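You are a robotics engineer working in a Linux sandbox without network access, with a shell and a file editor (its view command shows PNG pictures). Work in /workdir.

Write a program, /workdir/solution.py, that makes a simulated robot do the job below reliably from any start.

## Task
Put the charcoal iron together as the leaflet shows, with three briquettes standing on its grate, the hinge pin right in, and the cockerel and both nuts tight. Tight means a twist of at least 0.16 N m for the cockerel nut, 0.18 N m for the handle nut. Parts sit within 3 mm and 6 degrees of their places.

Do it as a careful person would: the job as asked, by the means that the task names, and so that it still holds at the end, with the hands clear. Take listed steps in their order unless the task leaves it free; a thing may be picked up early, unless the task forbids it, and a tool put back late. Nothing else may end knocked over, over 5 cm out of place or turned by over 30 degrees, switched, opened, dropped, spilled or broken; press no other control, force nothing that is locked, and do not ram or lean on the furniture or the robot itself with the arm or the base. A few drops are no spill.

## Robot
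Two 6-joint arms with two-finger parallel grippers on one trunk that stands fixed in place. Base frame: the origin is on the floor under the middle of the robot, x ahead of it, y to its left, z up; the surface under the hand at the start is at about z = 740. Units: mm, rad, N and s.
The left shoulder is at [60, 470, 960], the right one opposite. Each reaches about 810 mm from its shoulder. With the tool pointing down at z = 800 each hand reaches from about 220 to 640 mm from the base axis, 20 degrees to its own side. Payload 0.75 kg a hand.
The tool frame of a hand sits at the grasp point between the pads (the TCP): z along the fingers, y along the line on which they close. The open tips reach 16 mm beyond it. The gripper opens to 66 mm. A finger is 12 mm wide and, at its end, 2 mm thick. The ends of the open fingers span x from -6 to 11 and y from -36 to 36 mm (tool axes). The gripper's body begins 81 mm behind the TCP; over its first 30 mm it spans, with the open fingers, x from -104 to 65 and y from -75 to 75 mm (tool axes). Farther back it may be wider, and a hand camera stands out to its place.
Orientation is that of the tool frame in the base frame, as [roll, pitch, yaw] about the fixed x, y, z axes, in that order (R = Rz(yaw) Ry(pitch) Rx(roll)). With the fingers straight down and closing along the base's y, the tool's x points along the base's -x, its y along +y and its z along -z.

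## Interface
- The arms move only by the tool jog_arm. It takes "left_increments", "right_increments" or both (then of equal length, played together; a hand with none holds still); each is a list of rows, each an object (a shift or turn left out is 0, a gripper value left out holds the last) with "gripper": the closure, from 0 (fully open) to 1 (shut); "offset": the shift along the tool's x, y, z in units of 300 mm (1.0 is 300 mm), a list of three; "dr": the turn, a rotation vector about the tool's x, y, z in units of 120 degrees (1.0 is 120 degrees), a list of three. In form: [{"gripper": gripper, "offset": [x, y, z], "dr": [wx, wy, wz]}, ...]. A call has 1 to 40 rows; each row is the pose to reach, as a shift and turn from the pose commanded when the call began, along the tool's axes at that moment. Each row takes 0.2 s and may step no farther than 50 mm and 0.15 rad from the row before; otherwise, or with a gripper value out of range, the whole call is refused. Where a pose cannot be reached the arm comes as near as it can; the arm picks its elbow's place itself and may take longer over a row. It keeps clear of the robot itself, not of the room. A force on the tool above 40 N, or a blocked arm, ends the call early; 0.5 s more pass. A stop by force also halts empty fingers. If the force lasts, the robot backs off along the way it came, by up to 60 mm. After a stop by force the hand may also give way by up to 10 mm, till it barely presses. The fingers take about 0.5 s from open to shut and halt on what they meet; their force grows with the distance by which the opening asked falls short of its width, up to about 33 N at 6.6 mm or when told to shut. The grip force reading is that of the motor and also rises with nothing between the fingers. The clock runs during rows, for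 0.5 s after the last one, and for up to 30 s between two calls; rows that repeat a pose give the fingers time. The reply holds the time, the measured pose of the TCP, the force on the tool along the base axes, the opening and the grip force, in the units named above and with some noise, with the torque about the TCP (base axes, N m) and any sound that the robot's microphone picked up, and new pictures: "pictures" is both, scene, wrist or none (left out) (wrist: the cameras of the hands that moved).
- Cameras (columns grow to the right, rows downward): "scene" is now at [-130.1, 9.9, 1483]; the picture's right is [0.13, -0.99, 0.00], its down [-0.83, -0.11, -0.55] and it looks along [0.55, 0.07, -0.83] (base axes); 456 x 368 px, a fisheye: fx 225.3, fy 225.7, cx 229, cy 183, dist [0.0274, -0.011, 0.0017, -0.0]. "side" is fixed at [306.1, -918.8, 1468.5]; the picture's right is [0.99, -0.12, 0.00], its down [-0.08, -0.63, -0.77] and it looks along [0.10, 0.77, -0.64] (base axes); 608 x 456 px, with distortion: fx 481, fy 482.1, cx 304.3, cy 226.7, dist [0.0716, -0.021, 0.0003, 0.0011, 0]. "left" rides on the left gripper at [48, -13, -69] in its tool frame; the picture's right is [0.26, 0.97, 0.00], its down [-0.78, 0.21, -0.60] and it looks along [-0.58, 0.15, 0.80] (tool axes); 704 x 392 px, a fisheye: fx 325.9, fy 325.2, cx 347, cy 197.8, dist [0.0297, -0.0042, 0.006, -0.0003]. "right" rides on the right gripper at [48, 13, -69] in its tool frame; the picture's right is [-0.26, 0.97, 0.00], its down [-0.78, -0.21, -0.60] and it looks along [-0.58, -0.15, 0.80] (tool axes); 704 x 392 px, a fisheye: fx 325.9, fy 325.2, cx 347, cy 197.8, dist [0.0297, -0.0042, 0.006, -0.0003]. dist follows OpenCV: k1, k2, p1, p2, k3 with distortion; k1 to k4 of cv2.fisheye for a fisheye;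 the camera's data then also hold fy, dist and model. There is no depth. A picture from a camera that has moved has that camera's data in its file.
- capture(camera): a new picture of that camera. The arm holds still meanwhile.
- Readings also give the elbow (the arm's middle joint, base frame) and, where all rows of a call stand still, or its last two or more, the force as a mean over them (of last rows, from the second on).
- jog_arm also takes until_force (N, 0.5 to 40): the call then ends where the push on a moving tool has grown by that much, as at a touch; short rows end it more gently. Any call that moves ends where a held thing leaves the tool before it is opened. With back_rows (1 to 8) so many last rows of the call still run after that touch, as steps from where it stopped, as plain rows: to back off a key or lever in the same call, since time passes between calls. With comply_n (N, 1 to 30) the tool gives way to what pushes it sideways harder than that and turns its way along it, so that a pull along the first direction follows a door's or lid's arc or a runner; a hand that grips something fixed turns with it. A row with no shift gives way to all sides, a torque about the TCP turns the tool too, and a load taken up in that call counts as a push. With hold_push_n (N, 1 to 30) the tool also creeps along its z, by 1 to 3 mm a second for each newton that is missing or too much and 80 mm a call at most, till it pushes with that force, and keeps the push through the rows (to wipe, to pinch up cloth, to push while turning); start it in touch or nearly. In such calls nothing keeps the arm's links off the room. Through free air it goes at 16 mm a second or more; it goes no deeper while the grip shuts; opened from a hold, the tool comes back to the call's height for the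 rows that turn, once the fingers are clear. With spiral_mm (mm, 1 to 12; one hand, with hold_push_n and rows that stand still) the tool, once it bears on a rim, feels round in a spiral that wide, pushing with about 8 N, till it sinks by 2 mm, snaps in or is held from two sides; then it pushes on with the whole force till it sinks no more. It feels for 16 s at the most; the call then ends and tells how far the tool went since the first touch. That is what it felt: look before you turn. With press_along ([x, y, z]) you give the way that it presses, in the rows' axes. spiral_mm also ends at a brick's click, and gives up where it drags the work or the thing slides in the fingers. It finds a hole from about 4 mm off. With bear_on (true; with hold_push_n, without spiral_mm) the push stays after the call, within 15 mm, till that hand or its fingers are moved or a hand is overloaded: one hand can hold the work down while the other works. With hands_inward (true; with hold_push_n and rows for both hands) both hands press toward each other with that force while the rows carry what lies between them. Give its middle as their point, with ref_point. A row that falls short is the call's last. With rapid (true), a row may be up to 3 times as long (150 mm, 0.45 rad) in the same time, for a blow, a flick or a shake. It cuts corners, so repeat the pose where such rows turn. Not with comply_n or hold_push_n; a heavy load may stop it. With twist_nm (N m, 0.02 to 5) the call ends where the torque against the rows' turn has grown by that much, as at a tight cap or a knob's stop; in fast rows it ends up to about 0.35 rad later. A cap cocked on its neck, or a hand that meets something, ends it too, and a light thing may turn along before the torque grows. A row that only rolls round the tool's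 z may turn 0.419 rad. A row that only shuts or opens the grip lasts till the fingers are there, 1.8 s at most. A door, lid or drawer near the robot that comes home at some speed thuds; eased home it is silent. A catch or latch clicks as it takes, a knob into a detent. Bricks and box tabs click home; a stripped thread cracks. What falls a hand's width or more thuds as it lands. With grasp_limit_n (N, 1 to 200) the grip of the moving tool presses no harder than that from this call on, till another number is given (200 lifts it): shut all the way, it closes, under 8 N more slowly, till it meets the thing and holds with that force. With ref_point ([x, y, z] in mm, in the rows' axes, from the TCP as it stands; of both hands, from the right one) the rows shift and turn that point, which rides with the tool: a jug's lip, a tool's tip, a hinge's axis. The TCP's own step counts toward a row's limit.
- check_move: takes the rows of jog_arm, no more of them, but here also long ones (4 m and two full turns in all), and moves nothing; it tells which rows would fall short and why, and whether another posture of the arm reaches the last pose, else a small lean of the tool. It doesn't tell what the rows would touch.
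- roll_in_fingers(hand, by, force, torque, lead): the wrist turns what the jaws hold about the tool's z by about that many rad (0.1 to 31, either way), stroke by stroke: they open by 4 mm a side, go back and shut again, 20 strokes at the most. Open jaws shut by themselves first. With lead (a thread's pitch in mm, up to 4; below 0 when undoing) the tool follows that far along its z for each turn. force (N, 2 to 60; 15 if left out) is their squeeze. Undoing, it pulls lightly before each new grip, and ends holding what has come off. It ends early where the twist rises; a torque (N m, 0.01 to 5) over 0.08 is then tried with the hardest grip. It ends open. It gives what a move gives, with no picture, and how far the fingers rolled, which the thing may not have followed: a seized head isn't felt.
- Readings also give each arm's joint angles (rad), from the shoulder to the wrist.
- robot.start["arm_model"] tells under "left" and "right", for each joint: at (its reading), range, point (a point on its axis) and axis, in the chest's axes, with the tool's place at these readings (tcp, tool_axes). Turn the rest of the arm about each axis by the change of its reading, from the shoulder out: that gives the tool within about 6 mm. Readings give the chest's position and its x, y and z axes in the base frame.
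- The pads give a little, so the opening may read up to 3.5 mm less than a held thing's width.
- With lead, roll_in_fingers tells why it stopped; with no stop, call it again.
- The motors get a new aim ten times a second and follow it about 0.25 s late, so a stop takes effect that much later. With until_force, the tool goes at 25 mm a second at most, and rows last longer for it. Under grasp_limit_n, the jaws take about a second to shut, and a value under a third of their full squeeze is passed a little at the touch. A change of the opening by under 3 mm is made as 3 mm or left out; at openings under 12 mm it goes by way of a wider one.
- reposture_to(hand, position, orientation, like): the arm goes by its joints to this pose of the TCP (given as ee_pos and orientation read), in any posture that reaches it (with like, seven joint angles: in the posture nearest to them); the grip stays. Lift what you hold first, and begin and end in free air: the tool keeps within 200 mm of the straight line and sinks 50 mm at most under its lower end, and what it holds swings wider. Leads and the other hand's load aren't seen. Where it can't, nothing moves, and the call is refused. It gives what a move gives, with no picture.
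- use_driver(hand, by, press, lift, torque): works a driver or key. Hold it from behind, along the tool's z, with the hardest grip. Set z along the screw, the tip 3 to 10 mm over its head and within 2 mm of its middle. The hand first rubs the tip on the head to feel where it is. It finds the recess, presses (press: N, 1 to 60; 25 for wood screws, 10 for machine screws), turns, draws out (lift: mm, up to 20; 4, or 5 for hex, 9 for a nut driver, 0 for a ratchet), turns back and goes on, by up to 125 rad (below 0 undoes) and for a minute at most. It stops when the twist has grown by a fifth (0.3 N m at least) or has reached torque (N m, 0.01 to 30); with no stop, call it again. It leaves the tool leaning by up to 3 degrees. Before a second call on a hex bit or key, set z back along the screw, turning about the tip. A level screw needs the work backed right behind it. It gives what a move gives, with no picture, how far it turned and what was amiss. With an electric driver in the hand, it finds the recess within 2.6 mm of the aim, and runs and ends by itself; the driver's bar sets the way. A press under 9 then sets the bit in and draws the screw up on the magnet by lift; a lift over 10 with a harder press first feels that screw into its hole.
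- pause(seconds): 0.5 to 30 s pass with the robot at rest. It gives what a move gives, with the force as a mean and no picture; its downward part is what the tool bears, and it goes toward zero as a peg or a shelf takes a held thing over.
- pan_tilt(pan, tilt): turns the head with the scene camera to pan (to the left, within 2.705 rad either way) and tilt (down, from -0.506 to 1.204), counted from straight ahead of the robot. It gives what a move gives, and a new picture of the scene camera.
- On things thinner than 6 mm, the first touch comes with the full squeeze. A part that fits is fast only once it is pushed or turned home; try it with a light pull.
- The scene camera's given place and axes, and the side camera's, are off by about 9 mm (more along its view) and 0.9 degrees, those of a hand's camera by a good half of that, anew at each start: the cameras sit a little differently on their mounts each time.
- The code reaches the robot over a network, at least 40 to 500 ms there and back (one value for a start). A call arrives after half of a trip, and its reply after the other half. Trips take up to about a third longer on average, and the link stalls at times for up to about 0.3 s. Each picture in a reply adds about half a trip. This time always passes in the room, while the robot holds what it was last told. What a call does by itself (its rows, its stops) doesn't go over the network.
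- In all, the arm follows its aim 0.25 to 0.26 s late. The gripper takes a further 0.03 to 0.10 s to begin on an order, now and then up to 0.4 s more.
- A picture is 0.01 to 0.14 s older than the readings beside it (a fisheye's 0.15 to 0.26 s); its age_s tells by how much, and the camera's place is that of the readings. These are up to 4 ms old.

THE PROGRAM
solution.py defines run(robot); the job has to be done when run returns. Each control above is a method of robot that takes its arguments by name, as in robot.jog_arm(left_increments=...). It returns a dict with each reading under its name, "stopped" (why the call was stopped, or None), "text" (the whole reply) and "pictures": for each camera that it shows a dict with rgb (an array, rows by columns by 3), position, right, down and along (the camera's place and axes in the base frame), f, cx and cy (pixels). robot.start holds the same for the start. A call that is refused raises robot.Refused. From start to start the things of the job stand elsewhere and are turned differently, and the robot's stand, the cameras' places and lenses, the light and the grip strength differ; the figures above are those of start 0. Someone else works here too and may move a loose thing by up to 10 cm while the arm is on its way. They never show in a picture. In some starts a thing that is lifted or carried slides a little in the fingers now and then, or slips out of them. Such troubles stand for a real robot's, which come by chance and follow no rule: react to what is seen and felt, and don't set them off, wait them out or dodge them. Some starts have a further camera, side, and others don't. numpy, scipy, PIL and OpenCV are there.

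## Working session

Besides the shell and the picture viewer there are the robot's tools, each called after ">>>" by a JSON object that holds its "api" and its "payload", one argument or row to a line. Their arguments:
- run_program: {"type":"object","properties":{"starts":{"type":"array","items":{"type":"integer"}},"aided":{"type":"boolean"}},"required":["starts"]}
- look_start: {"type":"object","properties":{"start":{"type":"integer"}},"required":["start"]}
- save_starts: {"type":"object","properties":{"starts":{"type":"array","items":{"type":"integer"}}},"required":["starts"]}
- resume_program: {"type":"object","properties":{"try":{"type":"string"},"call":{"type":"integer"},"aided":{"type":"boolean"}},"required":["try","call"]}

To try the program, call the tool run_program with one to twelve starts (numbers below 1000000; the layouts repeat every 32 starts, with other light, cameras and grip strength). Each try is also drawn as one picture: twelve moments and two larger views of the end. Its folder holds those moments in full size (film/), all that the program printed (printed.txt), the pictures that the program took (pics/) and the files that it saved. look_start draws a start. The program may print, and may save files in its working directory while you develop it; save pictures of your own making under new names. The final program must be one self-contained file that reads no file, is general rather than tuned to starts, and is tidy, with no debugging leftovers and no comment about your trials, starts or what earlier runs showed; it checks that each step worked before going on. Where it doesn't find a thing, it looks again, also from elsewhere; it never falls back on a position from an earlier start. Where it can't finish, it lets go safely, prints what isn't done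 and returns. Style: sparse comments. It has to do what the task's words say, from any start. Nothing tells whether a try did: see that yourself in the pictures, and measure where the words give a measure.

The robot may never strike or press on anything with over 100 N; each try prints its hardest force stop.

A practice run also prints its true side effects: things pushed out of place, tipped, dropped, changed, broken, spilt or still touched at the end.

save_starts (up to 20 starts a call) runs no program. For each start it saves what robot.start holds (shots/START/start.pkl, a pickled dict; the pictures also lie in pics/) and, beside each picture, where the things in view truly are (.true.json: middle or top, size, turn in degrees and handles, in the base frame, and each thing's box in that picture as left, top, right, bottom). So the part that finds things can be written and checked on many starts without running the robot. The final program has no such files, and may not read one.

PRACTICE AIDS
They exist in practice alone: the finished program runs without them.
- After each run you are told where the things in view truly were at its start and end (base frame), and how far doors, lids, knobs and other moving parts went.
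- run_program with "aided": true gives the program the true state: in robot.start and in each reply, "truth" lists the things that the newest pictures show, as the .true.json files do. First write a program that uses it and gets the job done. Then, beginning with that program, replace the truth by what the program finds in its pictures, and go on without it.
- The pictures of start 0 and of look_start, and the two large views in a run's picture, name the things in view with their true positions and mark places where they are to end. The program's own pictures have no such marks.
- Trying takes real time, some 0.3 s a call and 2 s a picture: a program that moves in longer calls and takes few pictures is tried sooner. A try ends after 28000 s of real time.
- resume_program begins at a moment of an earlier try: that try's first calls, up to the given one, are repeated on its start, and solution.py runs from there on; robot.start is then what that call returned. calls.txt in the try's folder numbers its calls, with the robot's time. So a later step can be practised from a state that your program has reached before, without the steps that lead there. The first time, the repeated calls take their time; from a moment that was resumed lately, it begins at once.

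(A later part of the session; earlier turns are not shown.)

```bash
cd /workdir && cat src/i_plan.py src/j_hands.py
```

```text
# Planning grips, and where the heavy body is dragged to

LIFTS = shift(z=np.array([0, 12, 30, 55]))
FIRST_LOOK = shift(z=40), shift(z=-65)
BENCH = np.arange(290, 460, 15), np.arange(-210, 151, 15), np.arange(-180, 180, 12)
UNCHECKED = 0.7
RELAY = {COVER: 16, SHIELD: 16, GRATE: 6}  # what it costs to set a part down and take it anew
FOOTING, GYRATION = np.array([95.0, 0, 0]), 65.0


def effort(arm, tools, opening, weight=0.0):
    """What tool poses cost by reach, lean and view, apart from the things around; infinite if impossible."""
    cost = np.full(tools.shape[:-2], np.inf)
    sane = (tools[..., 2, 2] < -0.3) & (abs(tools[..., 2, 1]) < 0.55)
    T = tools[sane]
    q, slack = arm.solve(T, weight)
    w = opening / 2 + 2
    P = carry(T, [(-1.5, w, 16), (-1.5, -w, 16), (8.4, w, 16), (8.4, -w, 16), (67, 13 * arm.side, -57), (-109, 0, -89),
                  (-109, 0, -150), (-29, 78, -78), (-29, -78, -78), (29, 78, -78), (29, -78, -78)])
    clear = np.minimum(P[..., 2] - TABLE, np.maximum(P[..., 0] - 185, P[..., 2] - 835)).min(-1)
    sight = T[:, 2, :3] @ [-0.45, 0, 0.89]
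    cost[sane] = np.where((slack > 0.04) & (clear > 0.3), 0.1 / (abs(slack) + 0.05) + 2 * (1 + T[:, 2, 2])
                          + 0.7 * (1 + sight) + 0.03 * abs(q[:, 5]), np.inf)
    return cost


def cheapest_chain(cost, grip_cost, fee, ending):
    """The cheapest places and grips, in turn, from place 0 to an ending, with up to two stops."""
    after, options, plans = ending, [], []
    for _ in range(3):
        put = (cost + after[:, None]).argmin(0)
        onward = cost + grip_cost + cost[put, np.arange(len(put))] + after[put]
        options.insert(0, (onward.argmin(1), put))
        chain, place = [], 0
        for grips, places in options:
            chain += [(place, grips[place]), (places[grips[place]], grips[place])]
            place = chain[-1][0]
        plans.append((onward[0].min(), chain))
        after = fee + onward.min(1)
    return min(plans, key=lambda plan: plan[0])


def footprint(P):
    """Roughly the distance of points, in the iron's frame, from the body as seen from above."""
    rear = np.where(P[..., 2] > 10, -22, 0)
    return np.maximum(abs(P[..., 1]) - half_width(P[..., 0]), np.maximum(rear - P[..., 0], P[..., 0] - 220))


@lru_cache(None)
def pulls(x, y):
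    """How the body slides, step by step, when it is pulled in various directions at a point, and which of these push.

    A grip near the middle can steer it.
    """
    arm = np.array([x, y, 0]) - FOOTING
    middle = norm(arm) < 30
    aside, steer = mesh(np.arange(-180, 180, 15), [-0.0015, 0, 0.0015]) if middle else (np.arange(-105, 106, 15), 0)
    v = turn(Z, heading(arm) + aside)[:, :3, 0]
    spin = np.outer(steer, Z) if middle else np.cross(arm, v) / GYRATION ** 2
    step = twist(15 * np.c_[v, spin] / norm(v + np.cross(spin, arm), axis=1)[:, None])
    paths = frame(FOOTING) @ np.stack([np.linalg.matrix_power(step, n) for n in range(1, 17)], 1) @ frame(-FOOTING)
    return paths, (steer != 0) if middle else abs(aside) > 90


class Planner(Shop):
    def __init__(self, robot):
        super().__init__(robot)
        self.reserved, self.shunned, self.failures = [], [], Counter()

    def loose_things(self):
        return [t for t in self.things if t.parent is None and t.kind not in (*FIXED, BODY, SHIELD)]

    def lidded(self):
        return next((lid for lid in self.all(COVER) if isinstance(lid.parent, Thing)), None)

    def spots(self, thing):
        """Free poses on the table where a thing could be set down, and what each costs."""
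        free = np.uint8(self.inland > 16)
        for P in self.reserved + self.shunned + [carry(t.pose, t.shape.corners) for t in self.things if t is not thing]:
            cv2.fillConvexPoly(free, cv2.convexHull(np.int32(cell_of(P).round())), 0)
        space = np.uint8(np.minimum(CELL * cv2.distanceTransform(free, cv2.DIST_L2, 3), 255))
        places = shift(*mesh(np.arange(280, 640, 30), np.arange(-540, 541, 30)), TABLE)
        places = places[pick(space, cell_of(places[:, :3, 3])) * 255 > 18]
        poses, fees = [], []
        for rank, (rest, period) in enumerate(r for r in thing.kind.rests if carry(r[0], thing.shape.corners)[:, 2].min() < 1):
            T = (places[:, None] @ turn(Z, np.arange(0, period, 30)) @ rest).reshape(-1, 4, 4)
            room = 255 * pick(space, cell_of(carry(T, thing.shape.skin(15)))).min(1)
            poses.append(T[room > 12])
            fees.append(1.5 + (rank > 0) + 8 / room[room > 12] + norm(carry(poses[-1], thing.shape.centre) - thing.centre, axis=1) / 500)
        return np.concatenate(poses), np.concatenate(fees)

    def hindrance(self, arm, thing, pose, grip, way, skip):
        """What the things around add to the cost of a grip at a pose, and the gaps to them."""
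        tool = pose @ grip.T
        tools = way @ tool
        q, slack = arm.solve(tools, thing.kind.weight)
        if slack.min() < 0.01 or abs(np.diff(q, axis=0)).max() > 1.5:
            return np.inf, {}
        if way is LIFTS:
            tools = np.concatenate([tools, [FIRST_LOOK[0] @ tool @ FIRST_LOOK[1]]])
        opening = grip.opening if way is LIFTS else grip.release
        gaps = {key: gap.min() for key, gap in self.gaps(arm, tools, opening, skip=[thing]).items()}
        least = min(gap + 1.5 * (key is None or key in self.all(BOARD)) + 6 * (key is None) for key, gap in gaps.items() if key not in skip)
        needed = 1.5 if grip in thing.kind.grips else -0.5
        return np.inf if least < needed or gaps[None] < needed - 1.3 else 2 * max(1 - least / 8, 0) ** 2 + 0.05 / (slack.min() + 0.05), gaps

    @lru_cache(None)
    def grips(self, kind, arm):
        """The grips in which the hand keeps off the part itself."""
        return [g for g in kind.grips if min(
            separation(shape, g.T[None], 4, kind.shape, np.eye(4))[0] - margin
            for shape, margin in ((finger_shape(g.opening), 0.2), (palm_shape(arm.side), 2))) > 0]

    def plan(self, thing, goal, way=None, skip=()):
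        """The grips and puts that take a thing to its goal or, if no way in is given, aside to wait for that."""
        kind = thing.kind
        holds = [(arm, grip) for arm in self.arms for grip in self.grips(kind, arm)]
        grip_cost = [grip.cost + self.failures[arm, grip] for arm, grip in holds]
        if thing.parent:
            holds.append((thing.parent, Grip(inv(thing.local), thing.grip.width, thing.grip.final)))
            grip_cost.append(0)
        for stops in (False, True)[way is None:]:
            spots, fees = self.spots(thing) if stops else (np.zeros((0, 4, 4)), np.zeros(0))
            poses = np.concatenate([[thing.pose, goal], spots])[:, None] @ kind.same
            cost = np.stack([effort(arm, poses @ grip.T, grip.opening, kind.weight) for arm, grip in holds], -1)
            cost[1, :, [not grip.final for _, grip in holds]] = np.inf
            cost, checked = cost + UNCHECKED, {}
            if thing.parent:
                cost[0], cost[0, 0, -1], checked[0, 0, len(holds) - 1] = np.inf, 0, {}
            least, fee = cost.min(1), np.r_[np.inf, np.inf, fees]
            ending = np.r_[np.inf, 0, fees + np.inf]
            if way is None:
                ending = fee + (least + np.minimum(least[1], 2 + RELAY.get(kind, 3)))[:, :len(holds) - bool(thing.parent)].min(1)
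            for _ in range(500):
                total, chain = cheapest_chain(least, np.array(grip_cost), fee, ending)
                chain = [(place, cost[place, :, hold].argmin(), hold) for place, hold in chain]
                fresh = [link for link in chain if link not in checked]
                if total > (40 if stops else 6.5):
                    break
                if not fresh:
                    return [SimpleNamespace(arm=holds[h][0], grip=holds[h][1], same=kind.same[s], pose=poses[p, s],
                                            gaps=checked[p, s, h]) for p, s, h in chain]
                p, s, h = fresh[0]
                extra, checked[p, s, h] = self.hindrance(holds[h][0], thing, poses[p, s], holds[h][1], way if p == 1 else LIFTS, skip)
                cost[p, s, h] += extra - UNCHECKED
                least[p, h] = cost[p, :, h].min()
        return None

    def bench_costs(self, steps):
        """What these steps of the assembly would cost with the body at each pose of a grid."""
        x, y, yaw = mesh(*BENCH)
        poses = shift(x, y, TABLE) @ turn(Z, yaw) @ frame(-FOOTING)
        room, crowd = self.obstruction(poses)
        total = np.where(room > 12, 0.0, np.inf)
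        for step in sorted(steps, key=lambda s: s.kind not in (COVER, SHIELD, PIN)):
            kind, live = step.kind, np.isfinite(total)
            built = [(BODY.shape, np.eye(4))] + [(s.kind.shape, s.seat) for s in STEPS[:step.number]]
            things = [t for t in self.all(kind) if t.parent is None]
            costs = []
            for arm in self.arms:
                grips = np.array([g.T for g in self.grips(kind, arm) if g.final])
                pick_up = np.mean([np.minimum(effort(arm, (t.pose @ kind.same)[:, None] @ grips, 30, kind.weight).min(0), 1 + RELAY.get(kind, 3))
                                   for t in things] or np.zeros((1, len(grips))), 0)
                holds = step.way[0] @ kind.same[::1 + len(kind.same) // 20, None] @ grips
                holds, pick_up = holds.reshape(-1, 4, 4), np.tile(pick_up, len(holds))
                hand = finger_shape(kind.grips[0].release), palm_shape(arm.side)
                use = np.flatnonzero((holds[:, 2, 2] < (-0.9 if kind in (SHORT_SLEEVE, LONG_SLEEVE) else -0.3))
                                     & (np.min([separation(part, holds, 8, *other) for part in hand for other in built], 0) > 1.5))
                use = use[::1 + len(use) // 14]
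                tools = poses[live, None, None] @ np.stack([holds[use], step.way[-1] @ inv(step.way[0]) @ holds[use]])
                costs.append((effort(arm, tools, 30, kind.weight).max(1) + pick_up[use]).min(1))
            total[live] += np.min(costs, 0)
        total = (total - min(total.min(), 999)).reshape([len(r) for r in BENCH])
        return total + 0.4 * uniform_filter(np.minimum(total, 20), 3, mode=("nearest", "nearest", "wrap"))

    def obstruction(self, poses):
        """For poses of the body: the room from the table's edge and what must stay, and the loose things too near."""
        loose, back = self.loose_things(), inv(poses)
        room = 255 * pick(self.inland, cell_of(carry(poses, np.c_[mirrored(STATIONS[::2], WIDTHS[::2]), np.zeros(8)]))).min(-1) + 2
        crowd = np.zeros(room.shape, int)
        for thing in self.things:
            if thing.root.kind is not BODY:
                P = carry(thing.pose, thing.shape.skin(14))
                P = P[P[:, 2] < TABLE + 110]
                P[:, 2] = TABLE + 30 * (thing.kind is not BOARD)
                near = norm((carry(poses, FOOTING) - thing.centre)[..., :2], axis=-1) < thing.shape.radius + 150
                gap = np.full(room.shape, 99.0)
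                gap[near] = footprint(carry(back[near], np.unique((P / 8).round(), axis=0) * 8)).min(-1)
                if thing in loose:
                    crowd |= (gap < 20) << loose.index(thing)
                else:
                    room = np.minimum(room, gap)
        return room, crowd

    def drags(self, pose, banned):
        """The single drags of the body from a pose, with their costs and the loose things in their way."""
        found, least = [], min(self.obstruction(pose[None])[0][0] - 1, 12)
        for arm in self.arms:
            best = {}
            for grip in [LUMP] if self.lidded() else self.grips(BODY, arm):
                if (arm, grip) not in banned and np.isfinite(effort(arm, pose @ grip.T, grip.opening)):
                    best.setdefault(tuple(carry(grip.T, [3.4, 0, 7])[:2].round()), []).append(grip)
            for point, grips in best.items():
                paths, awkward = pose @ pulls(*point)[0], pulls(*point)[1]
                tools = paths @ np.array([g.T for g in grips])[:, None, None]
                jumps = abs(np.diff(arm.solve(tools)[0], axis=2, prepend=arm.solve(tools[:, :, :1])[0])).max(-1) > 1
                cost = np.maximum.accumulate(np.where(jumps, np.inf, effort(arm, tools, 15)), 2)
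                room, crowd = self.obstruction(paths)
                crowd, which = np.bitwise_or.accumulate(crowd, 1), cost.argmin(0)
                cost = cost.min(0) + 1 + 0.03 * np.arange(16) + 0.6 * awkward[:, None]
                found += [SimpleNamespace(arm=arm, grip=grips[which[i, n]], path=paths[i, :n + 1], cost=cost[i, n], crowd=crowd[i, n])
                          for i, n in np.argwhere(np.isfinite(cost) & (np.minimum.accumulate(room, 1) > least))]
        return found

    def plan_drags(self, pose, bench, banned):
        """The drags, if any, that are worth their cost."""
        x, y, yaw = mesh(*BENCH)
        good = np.argsort(bench.ravel())[:400:2]

        def worth(poses):
            at = np.c_[carry(poses, FOOTING)[:, :2], heading(poses[..., 0])]
            cell = np.int32(((at - [r[0] for r in BENCH]) / [15, 15, 12]).round()) % [999, 999, 30]
            there = np.where((cell < bench.shape).all(1), bench[tuple(np.minimum(cell, np.array(bench.shape) - 1).T)], np.inf)
            way = np.hypot(at[:, :1] - x[good], at[:, 1:2] - y[good]) / 60 + abs(wrap(at[:, 2:] - yaw[good])) / 40
            return there, (bench.ravel()[good] + way).min(1)

        beam = [(0.0, 0, [], pose)]
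        best = worth(pose[None])[0][0] - 0.8, []
        for _ in range(4):
            reached = [(cost + d.cost + 1.5 * int(d.crowd & ~crowd).bit_count(), crowd | d.crowd, steps + [d], d.path[-1])
                       for cost, crowd, steps, start in beam if cost + 1.3 < best[0] for d in self.drags(start, banned)]
            if not reached:
                break
            costs, (there, hope) = np.array([r[0] for r in reached]), worth(np.array([r[3] for r in reached]))
            best = min(best, ((costs + there).min(), reached[(costs + there).argmin()][2]), key=lambda plan: plan[0])
            beam = []
            for i in np.argsort(costs + hope):
                if all(norm((reached[i][3] - other[3])[:2] @ [[0, 200], [0, 0], [0, 0], [1, 1]], axis=0).max() > 50 for other in beam):
                    beam.append(reached[i])
                if len(beam) == 6:
                    break
        if not np.isfinite(best[0]):
            raise Trouble("no way was found to bring the body within reach")
        return best[1]


# Taking parts and putting them down

class Hands(Planner):
    def glide(self, arm, T, step=12, **options):
        arm.regain_step()
        arm.glide(T, step, **options)
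        self.require_free(arm)

    def rise(self, arm, height, rest=3, pictures="wrist"):
        arm.regain_step()
        self.glide(arm, shift(z=height) @ forward(arm.side, arm.goal), 11, rest=rest, pictures=pictures)

    def reach(self, thing, arm, grip, same):
        """Brings the open fingers round a thing."""
        def aim(height=0):
            return shift(z=height) @ thing.pose @ same @ grip.T

        first = FIRST_LOOK[0] @ aim() @ FIRST_LOOK[1]
        self.failures[arm, grip] += 0.7
        self.travel(arm, first, OPEN if self.room(arm, first[None], OPEN)[0] > 5 else grip.opening)
        if not self.look(arm, thing):
            self.lose(thing.root)
            raise Trouble(f"the {thing.kind.name} is not where it was")
        for height in (28, 12):
            if arm.solve(LIFTS @ aim())[1].min() < 0 or self.room(arm, LIFTS @ aim(), grip.opening, skip=[thing]).min() < -0.3:
                raise Trouble(f"there is no room to grip the {thing.kind.name}")
            arm.tune()
            self.glide(arm, aim(height), 20, opening=grip.opening, rest=3, pictures="wrist")
            self.look(arm, thing, only=True)
        for height in (4, 0):
            arm.tune()
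            self.glide(arm, aim(height), 5)
        TRACE(self, 'reached', arm, arm.miss(grip.pads))
        if norm(arm.miss(grip.pads)) > 3.5:
            self.rise(arm, 30)
            raise Trouble(f"the fingers did not get round the {thing.kind.name}")

    def close(self, arm, kind, grip):
        arm.grip(0, grasp_limit_n=kind.squeeze)
        TRACE(self, 'close', arm, grip)
        if not -4.5 < arm.gap - grip.width < 3:
            arm.grip(max(grip.opening, min(arm.gap + 6, OPEN)))
            self.rise(arm, 30)
            raise Trouble(f"the {kind.name} was not gripped well")

    def grasp(self, thing, arm, grip, same):
        self.reach(thing, arm, grip, same)
        self.close(arm, thing.kind, grip)
        pads = same @ grip.T @ grip.pads
        off = untwist(inv(arm.pose @ grip.pads) @ thing.pose @ pads) * [1, 0, 1, 0, 1, 0]
        self.put(thing, arm, grip.pads @ twist(off) @ inv(pads), (0.7, 0.3, 0.7), (1, 2, 1))
        arm.held, thing.grip, arm.width = thing, grip, arm.gap

    def take(self, thing, link):
        self.grasp(thing, link.arm, link.grip, link.same)
        self.rise(link.arm, 55)
        self.inspect(link.arm)
        self.failures[link.arm, link.grip] -= 0.7

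    def inspect(self, arm, *wanted, only=False):
        """Looks at what the hand holds, and at other things."""
        if arm.emptied:
            raise Trouble(f"the {arm.held.kind.name} slipped out")
        return self.look(arm, *wanted, only=only)

    def bear(self, arm, aim, point, way_out, depths=(1, 3.5, 6, 8.5, 11)):
        """Moves on in small steps till the load bears on something, and tells how far short of the aim that is."""
        short = np.inf
        for depth in depths:
            self.glide(arm, frame(-depth * way_out) @ aim, 4)
            before, short = short, (arm.pose @ point - aim @ point)[:3, 3] @ way_out
            if before - short < 1 and short + depth > 1.8:
                break
        TRACE(self, 'bear', arm, short, arm.miss(point))
        return short

    def let_go(self, arm, opening, way_out):
        """Takes the push off what the hand holds and opens the fingers."""
        push = min(arm.miss() @ way_out + 1, 0)
        self.glide(arm, frame(-push * way_out) @ forward(arm.side, arm.goal), 4, rest=1)
        arm.grip(opening)
        arm.held = None

    def set_down(self, thing, link):
        arm = thing.parent

        def aim(height=0):
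            return shift(z=height) @ link.pose @ inv(thing.local)

        self.travel(arm, aim(40))
        self.inspect(arm)
        if min(gap[0] for key, gap in self.gaps(arm, aim()[None], thing.grip.opening, thing).items() if key) < 0:
            raise Trouble(f"the place for the {thing.kind.name} is taken")
        for height in (14, 5):
            arm.tune()
            self.glide(arm, aim(height))
        if abs(self.bear(arm, aim(), PAD, Z)) > 7:
            self.shunned.append(carry(link.pose, thing.shape.corners))
            self.rise(arm, 50)
            raise Trouble(f"the {thing.kind.name} did not come down on the table")
        rest = frame((arm.pose @ thing.local - link.pose)[:3, 3] * [1, 1, 0]) @ link.pose
        self.let_go(arm, thing.grip.opening, Z)
        self.put(thing, None, rest, (2, 2, 0.4), (0.3, 0.3, 3))
        self.rise(arm, 50)
        if not self.look(arm, thing):
            self.lose(thing)

    def drag(self, body, move):
        arm, grip = move.arm, move.grip
        path = inv(body.pose) @ move.path
        top = self.lidded() or body
        self.reach(top, arm, grip, inv(top.pose) @ body.pose)
        self.close(arm, BODY, grip)
        hold = inv(body.pose) @ forward(arm.side, arm.goal)
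        tools = np.concatenate([[body.pose], body.pose @ path]) @ hold
        tools = np.concatenate([blend(a, b, [0.5, 1]) for a, b in zip(tools, tools[1:])])
        arm.play(arm.solve(tools)[0], rest=2)
        for _ in range(2):
            TRACE(self, 'drag', arm)
            lag = (tools[-1] - arm.pose)[:3, 3] * [1, 1, 0]
            if not arm.halted and 5 < norm(lag) and norm(arm.miss() + lag) < 75:
                arm.glide(frame(lag) @ forward(arm.side, arm.goal), 7)
        T = arm.pose @ inv(hold)
        point = carry(hold, grip.pads[:3, 3]) * [1, 1, 0]
        T = shift(*carry(T, point)[:2], TABLE) @ turn(Z, heading(T[:, 0])) @ frame(-point)
        self.put(body, None, T, (3, 3, 0.4), (0.2, 0.2, 0.5))
        A = adjoint(frame(point))
        self.P[body.slot, body.slot] += A @ spread(0, (0, 0, 7)) @ A.T
        arm.glide(T @ hold, 7)
        arm.grip(grip.opening + 6)
        self.rise(arm, 60)
        seen = self.look(arm, top)
        self.travel(arm, next(self.outlooks(arm, top.pose[:3] @ np.r_[FOOTING, 1], 240), arm.pose), OPEN)
        if not self.look(arm, top) and not seen:
            self.lose(body)
        TRACE(self, 'dragged', body, move, T)
        self.failures[arm, grip] -= 0.7
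```

```bash
cd /workdir && cat src/k_job.py
```

```text
# The assembly

class Fitting:
    """A part on its way to its seat, turned by one of the turns that leave it the same."""

    def __init__(self, step, thing, same, body, lid):
        self.step, self.thing, self.same, self.arm = step, thing, same, thing.parent
        self.landmark = lid or body
        self.base = body if step.kind in (PIN, COCKEREL) else self.landmark
        self.origin = shift(z=-RIM * (self.base is lid))
        self.tight = self.slipped = False
        self.pushes = 0

    @property
    def hold(self):
        return inv(self.thing.local) if self.thing.parent is self.arm else self.thing.grip.T

    def place(self, out):
        return self.origin @ self.step.pose(out) @ self.same

    def aim(self, out):
        return self.base.pose @ self.place(out) @ self.hold

    def wind(self, roll):
        """Turns a nut about its stud so that the wrist holds it with this roll."""
        self.same = turn(Z, self.arm.side * self.arm.solve(self.aim(0))[0][5] / DEG - roll) @ self.same

    @property
    def tip(self):
        return inv(self.same @ self.hold) @ self.step.tip

    @property
    def way_out(self):
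        return self.base.pose[:3, :3] @ self.step.way_out

    @property
    def out(self):
        """How far the part is from its seat."""
        return ((self.thing.pose - self.base.pose @ self.place(0)) @ inv(self.same) @ self.step.tip)[:3, 3] @ self.way_out


class Fitter(Hands):
    def sight(self, fit, only=True):
        """Looks at the iron and at what the hand holds, and tells how well the iron shows, from 0 to 1."""
        seen = self.inspect(fit.arm, fit.landmark, only=only)
        if only and fit.base is not fit.landmark:
            self.match(self.last_view, fit.base)
        return seen and self.last_view.seen[fit.landmark].score * self.last_view.seen[fit.landmark].share

    def peek(self, fit):
        """Looks at the iron from two sides, past the fingers and what they hold."""
        arm, seen = fit.arm, False
        moves = np.transpose(mesh(np.arange(-140, 141, 70), np.arange(-140, 141, 70), [25, 70]))
        posts = frame(moves) @ fit.aim(fit.step.entry + 25)
        free = (arm.solve(posts, arm.weight)[1] > 0.05) & (self.room(arm, posts, arm.gap, arm.held) > 15)
        worth = np.array([ok and self.visible(self.last_view, T, fit.landmark) for T, ok in zip(posts, free)])
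        worth = worth / (1 + norm(moves, axis=1) / 300)
        for _ in range(2):
            best = worth.argmax()
            if worth[best] > 60:
                self.travel(arm, posts[best])
                seen |= self.sight(fit, False) > 0
            worth *= norm((moves - moves[best])[:, :2], axis=1) > 130
        return seen

    def approach(self, fit):
        """Brings a held part to where it is about to mate."""
        arm, entry = fit.arm, fit.step.entry
        self.travel(arm, fit.aim(entry + 25))
        shown = self.sight(fit, False)
        hidden = shown < (0.25 if fit.landmark.kind is COVER or fit.step.kind is COVER else 0.11)
        if hidden:
            if not self.peek(fit) and not shown:
                self.lose(fit.base.root)
                raise Trouble("the iron is not where it was")
            self.go(arm, fit.aim(entry + 25), rest=3)
        for out in (13, 6.5):
            arm.tune()
            self.glide(arm, fit.aim(entry + out), 8, rest=3, pictures="wrist" if out < 10 or not hidden else "none")
            if not hidden:
                self.sight(fit)
            elif out < 10:
                self.inspect(arm, only=True)
        arm.tune()
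        self.glide(arm, fit.aim(entry + 2), 4)
        TRACE(self, 'approach', arm, arm.miss(fit.tip))

    def feel(self, fit, out, radius):
        """Circles under a light push, so that the part finds its way in."""
        a = np.linspace(0, 6 * np.pi, 22)[1:]
        r = radius * np.interp(a, np.pi * np.array([0, 4, 5.4, 6]), [0.25, 1, 1, 0])
        u = unit(np.cross(fit.way_out, fit.base.pose[:3, 0]))
        circles = np.outer(r * np.cos(a), u) + np.outer(r * np.sin(a), np.cross(u, fit.way_out))
        fit.arm.play(fit.arm.solve(frame(circles) @ fit.aim(out))[0], rest=2)
        self.require_free(fit.arm)

    def slide(self, fit, start, end):
        """Pushes a held part along its way, and tells how far from its seat it has got."""
        for out in np.linspace(start, end, int(np.ceil((start - end) / fit.step.stride)) + 1):
            self.glide(fit.arm, fit.aim(out), 4 if out == start else 0.3 * fit.step.stride + 1)
            TRACE(self, 'slide', fit.arm, out, fit.arm.miss(fit.tip), fit.out - out)
            for radius in (2, 3.5):
                if fit.out > out + 3:
                    self.feel(fit, max(out, fit.out - 5), radius)
                    TRACE(self, 'felt', fit.arm, out, fit.arm.miss(fit.tip), fit.out - out)
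            if fit.out > out + 6 or (fit.out > out + 3 and out == start):
                break
        return fit.out

    def withdraw(self, fit, why):
        self.glide(fit.arm, fit.aim(fit.step.entry + 15), 8)
        raise Trouble(f"the {fit.step.kind.name} {why}")

    def push_home(self, fit, start):
        arm, step = fit.arm, fit.step
        out = self.slide(fit, start, step.drop or 4)
        if out < 8 and not step.drop:
            out = self.bear(arm, fit.aim(0), fit.tip, fit.way_out, (1, 3.5, 6, 8.5)[:3 if step.kind is PIN else 4])
        if out > step.drop + 3.5:
            self.withdraw(fit, f"stuck {out:.0f} mm from its seat")
        fit.slipped = arm.emptied
        self.let_go(arm, fit.thing.grip.release, fit.way_out)
        self.attach(fit)
        self.rise(arm, 22 + step.entry * step.way_out[2])

    def attach(self, fit):
        """From here on the part counts as lying in its seat, in the grip that it was last held in."""
        kind, T = fit.step.kind, fit.same @ fit.hold @ inv(fit.thing.grip.T)
        fit.same = turn(Z, heading(T[:, 0])) if kind in STROKES else min(kind.same, key=lambda S: norm((S - T)[:3, :3]))
        fit.arm.held = None
        self.put(fit.thing, fit.base, fit.place(0), (1, 1, 0.3), (0.2, 0.2, 0.7))

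    def start_thread(self, fit):
        """Sets a nut on its stud, gives it a first turn, and tries with a light pull whether the thread has caught."""
        arm, entry = fit.arm, fit.step.entry
        if self.slide(fit, entry - 4, entry - 4) > entry - 1.5:
            self.withdraw(fit, "did not go on its stud")
        self.bear(arm, fit.aim(entry - 4), fit.tip, Z, np.arange(2, entry, 2.5))
        arm.roll(2 * WIND, 8, twist_nm=TWIST)
        cocked, out = arm.halted, fit.out
        fit.wind(arm.wrist)
        self.glide(arm, fit.aim(out + 4.5), 3)
        TRACE(self, 'pulled', arm, cocked, out, fit.out - out)
        if cocked or fit.out > out + 2.2:
            arm.roll(-WIND - arm.wrist, 8)
            fit.wind(arm.wrist)
            self.withdraw(fit, "did not catch on its thread")
        self.glide(arm, fit.aim(out - 1), 3)

    def tighten(self, fit):
        """Turns a held nut stroke by stroke, briskly till it touches and then slowly till it is tight."""
        arm, thing = fit.arm, fit.thing
        (sweep, lift), opening, touching = STROKES[thing.kind], round(thing.grip.width) + 8, False
        self.attach(fit)
        for _ in range(int(360 / sweep * fit.step.entry)):
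            arm.grip(opening)
            if lift or not arm.in_step:
                self.rise(arm, lift, rest=0, pictures="none")
            if arm.wrist - sweep > -WIND - 20:
                arm.roll(-sweep, rest=0)
            fit.wind(arm.wrist)
            self.glide(arm, fit.aim(1.5), 10, rest=1)
            self.close(arm, thing.kind, thing.grip)
            arm.roll(np.clip(WIND - arm.wrist, 0, sweep), 8 if touching else 21, twist_nm=TWIST if touching else 0.12)
            TRACE(self, 'stroke', arm, arm.wrist, arm.miss(), str(arm.reply[arm.name + '_ft_torque']), arm.halted, touching)
            fit.wind(arm.wrist)
            thing.local, resisted = fit.place(0), "torque grew" in (arm.reply["stopped"] or "")
            fit.tight, touching = touching and resisted, touching or resisted
            if fit.tight or (arm.halted and not resisted):
                break
        arm.grip(opening)
        self.rise(arm, 20 + lift)

    def gauge(self, fit, limit):
        """How far from its seat a part is seen to be, from several sides if that seems too far; None if it is unseen."""
        arm, thing, views, out = fit.arm, fit.thing, [], None

        def suppose(out):
            self.put(thing, fit.base, frame(out * fit.step.way_out) @ fit.place(0), 1 + 2 * abs(fit.way_out), 1.5)
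            seen = self.match(views[-1], thing, use=False)
            return seen.good * seen.score * seen.count / (seen.count + 30) - 0.04 * (out > 0)

        while len(views) < 3 and (out is None or out > limit):
            if views:
                posts = list(islice(self.outlooks(arm, thing.centre, 170, views, 40), 25))
                self.travel(arm, max(posts, key=lambda T: self.visible(views[-1], T, thing), default=arm.pose), OPEN)
            views.append(self.snap(arm))
            self.spot(views[-1], fit.landmark)
            suppose(max(np.arange(0, fit.step.entry + 5, 6), key=suppose))
            seen = self.match(views[-1], thing)
            TRACE(self, 'look', views[-1], [thing], seen)
            TRACE(self, 'seated', thing, untwist(fit.origin @ inv(fit.place(0) @ inv(fit.step.seat @ fit.same)) @ thing.local @ inv(fit.place(0))) * [0, 0, 0, 1, 1, 1] + np.r_[((thing.local - fit.place(0)) @ inv(fit.same) @ fit.step.tip)[:3, 3], 0, 0, 0], seen)
            if seen.good:
                out = fit.out
        return out

    def confirm(self, fit):
        """Tells whether a part that was let go is home. If not, it is taken again and pushed or turned on."""
        step, thing = fit.step, fit.thing
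        limit = 1.5 if step.kind is PIN else step.drop + 2.5
        out = self.gauge(fit, limit)
        if out is None and fit.slipped:
            self.lose(thing)
            raise Trouble(f"the {step.kind.name} slipped out")
        home = out is None or out < limit + 2.5 * fit.pushes
        if home and (fit.tight or step.kind not in STROKES):
            self.attach(fit)
            self.match(self.last_view, thing)
            return True
        fit.pushes += 1
        self.grasp(thing, fit.arm, thing.grip, np.eye(4))
        if step.kind in STROKES:
            self.tighten(fit)
        else:
            self.push_home(fit, max(fit.out - 5, step.drop or 4))
        return False


class Job(Fitter):
    def __init__(self, robot):
        super().__init__(robot)
        self.surveyed, self.placed, self.bench = False, False, None
        self.fitted, self.pending = [], None
        self.setbacks = Trouble, robot.Refused

    def body(self):
        body = self.need(BODY)
        for thing in self.fitted:
            if thing.parent not in self.things:
                thing.parent = body
        return body

    def goal(self, kind, body_pose):
        return body_pose @ next(step for step in STEPS[len(self.fitted):] if step.kind is kind).seat

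    def clear_away(self, thing, body_pose):
        """Sets a thing down where it is out of the way."""
        for _ in range(6):
            chain = self.plan(thing, self.goal(thing.kind, body_pose))
            TRACE(self, 'plan', thing, chain)
            if chain is None:
                raise Trouble(f"the {thing.kind.name} cannot be moved aside")
            if thing.parent is None:
                self.take(thing, chain[0])
            else:
                self.set_down(thing, chain[1])
                if len(chain) == 2:
                    return

    def place_body(self):
        """Takes one step toward having the body where both arms can work on it; true once it is there."""
        for arm in self.arms:
            if arm.held:
                self.clear_away(arm.held, self.body().pose)
        body = self.body()
        if self.bench is None:
            self.bench = self.bench_costs(STEPS[max(len(self.fitted), COVER_STEP + 1):])
            if not self.lidded():
                later = np.minimum(self.bench, 2 + minimum_filter(self.bench, (7, 19, 1), mode="nearest"))
                self.bench = later + self.bench_costs(STEPS[len(self.fitted):COVER_STEP + 1])
        moves = self.plan_drags(body.pose, self.bench, {key for key, n in self.failures.items() if n > 1.2})
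        TRACE(self, 'drags', body, moves)
        end = moves[-1].path[-1] if moves else body.pose
        self.reserved = [carry(T, BODY.shape.corners * [1.1, 1.3, 1]) for move in moves for T in move.path]
        self.reserved.append(carry(end, ELBOW_ROOM))
        if not moves:
            return True
        crowd = [t for i, t in enumerate(self.loose_things()) if moves[0].crowd >> i & 1]
        if crowd:
            self.clear_away(crowd[0], end)
        else:
            self.drag(body, moves[0])
        return False

    def advance(self, step):
        """Takes one step toward having a part in its seat."""
        thing, body = self.need(step.kind), self.body()
        goal = body.pose @ step.seat
        way = body.pose @ step.way @ inv(goal)
        chain = self.plan(thing, goal, way)
        TRACE(self, 'plan', thing, chain)
        if chain is None and thing.parent:
            self.clear_away(thing, body.pose)
        elif chain is None:
            others = [t for t in self.loose_things() if t is not thing]
            chain = self.plan(thing, goal, way, others)
            for link in chain or ():
                for other in others:
                    if link.gaps[other] < 1.5:
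                        self.reserved.append(carry(other.pose, other.shape.corners) + 0)
                        return self.clear_away(other, body.pose)
            if not any(thing.kind is SHIELD for thing in self.fitted):
                self.placed, self.bench = False, None
            raise Trouble(f"no way was found to bring the {step.kind.name} to its seat")
        elif thing.parent is None:
            self.take(thing, chain[0])
        elif len(chain) > 2:
            self.set_down(thing, chain[1])
        else:
            self.fit(Fitting(step, thing, chain[1].same, body, self.lidded()))

    def fit(self, fit):
        if fit.step.kind in STROKES:
            fit.wind(-WIND)
            self.approach(fit)
            self.start_thread(fit)
            self.pending = fit
            self.tighten(fit)
        else:
            self.approach(fit)
            self.pending = fit
            self.push_home(fit, fit.step.entry - 5)

    def act(self):
        """Does the next thing that there is to do."""
        if not self.surveyed:
            self.first_survey()
            self.surveyed = True
        elif self.pending:
            if self.confirm(self.pending):
                self.fitted.append(self.pending.thing)
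                self.pending = None
                if self.fitted[-1].kind is COVER:
                    self.placed, self.bench = False, None
        elif not self.placed:
            self.placed = self.place_body()
        else:
            self.advance(STEPS[len(self.fitted)])

    def recover(self):
        for arm in self.arms:
            if arm.emptied:
                self.lose(arm.held)
                arm.grip(20)
        if self.pending and self.pending.thing.parent is not self.pending.base:
            self.pending = None

    def work(self):
        """Tells whether all steps were done; each gets a limited number of actions and second tries."""
        actions, troubles = Counter(), Counter()
        while (done := len(self.fitted)) < len(STEPS) and actions[done] < 45 and troubles[done] < 8:
            TRACE(self, 'step')
            actions[done] += 1
            try:
                self.act()
            except self.setbacks as trouble:
                print("Trying again:", trouble)
                troubles[done] += 1
                self.recover()
        return done == len(STEPS)

    def retire(self):
        """Puts down whatever is still held, and takes the hands away."""
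        for arm in self.arms:
            for _ in range(3):
                with suppress(*self.setbacks):
                    self.recover()
                    if arm.held:
                        self.clear_away(arm.held, self.body().pose)
                    self.park(arm)


def run(robot):
    job = Job(robot)
    finished = job.work()
    job.retire()
    if finished:
        print("The iron is put together.")
    else:
        print("Not done:", ", ".join(step.kind.name for step in STEPS[len(job.fitted):]))
```

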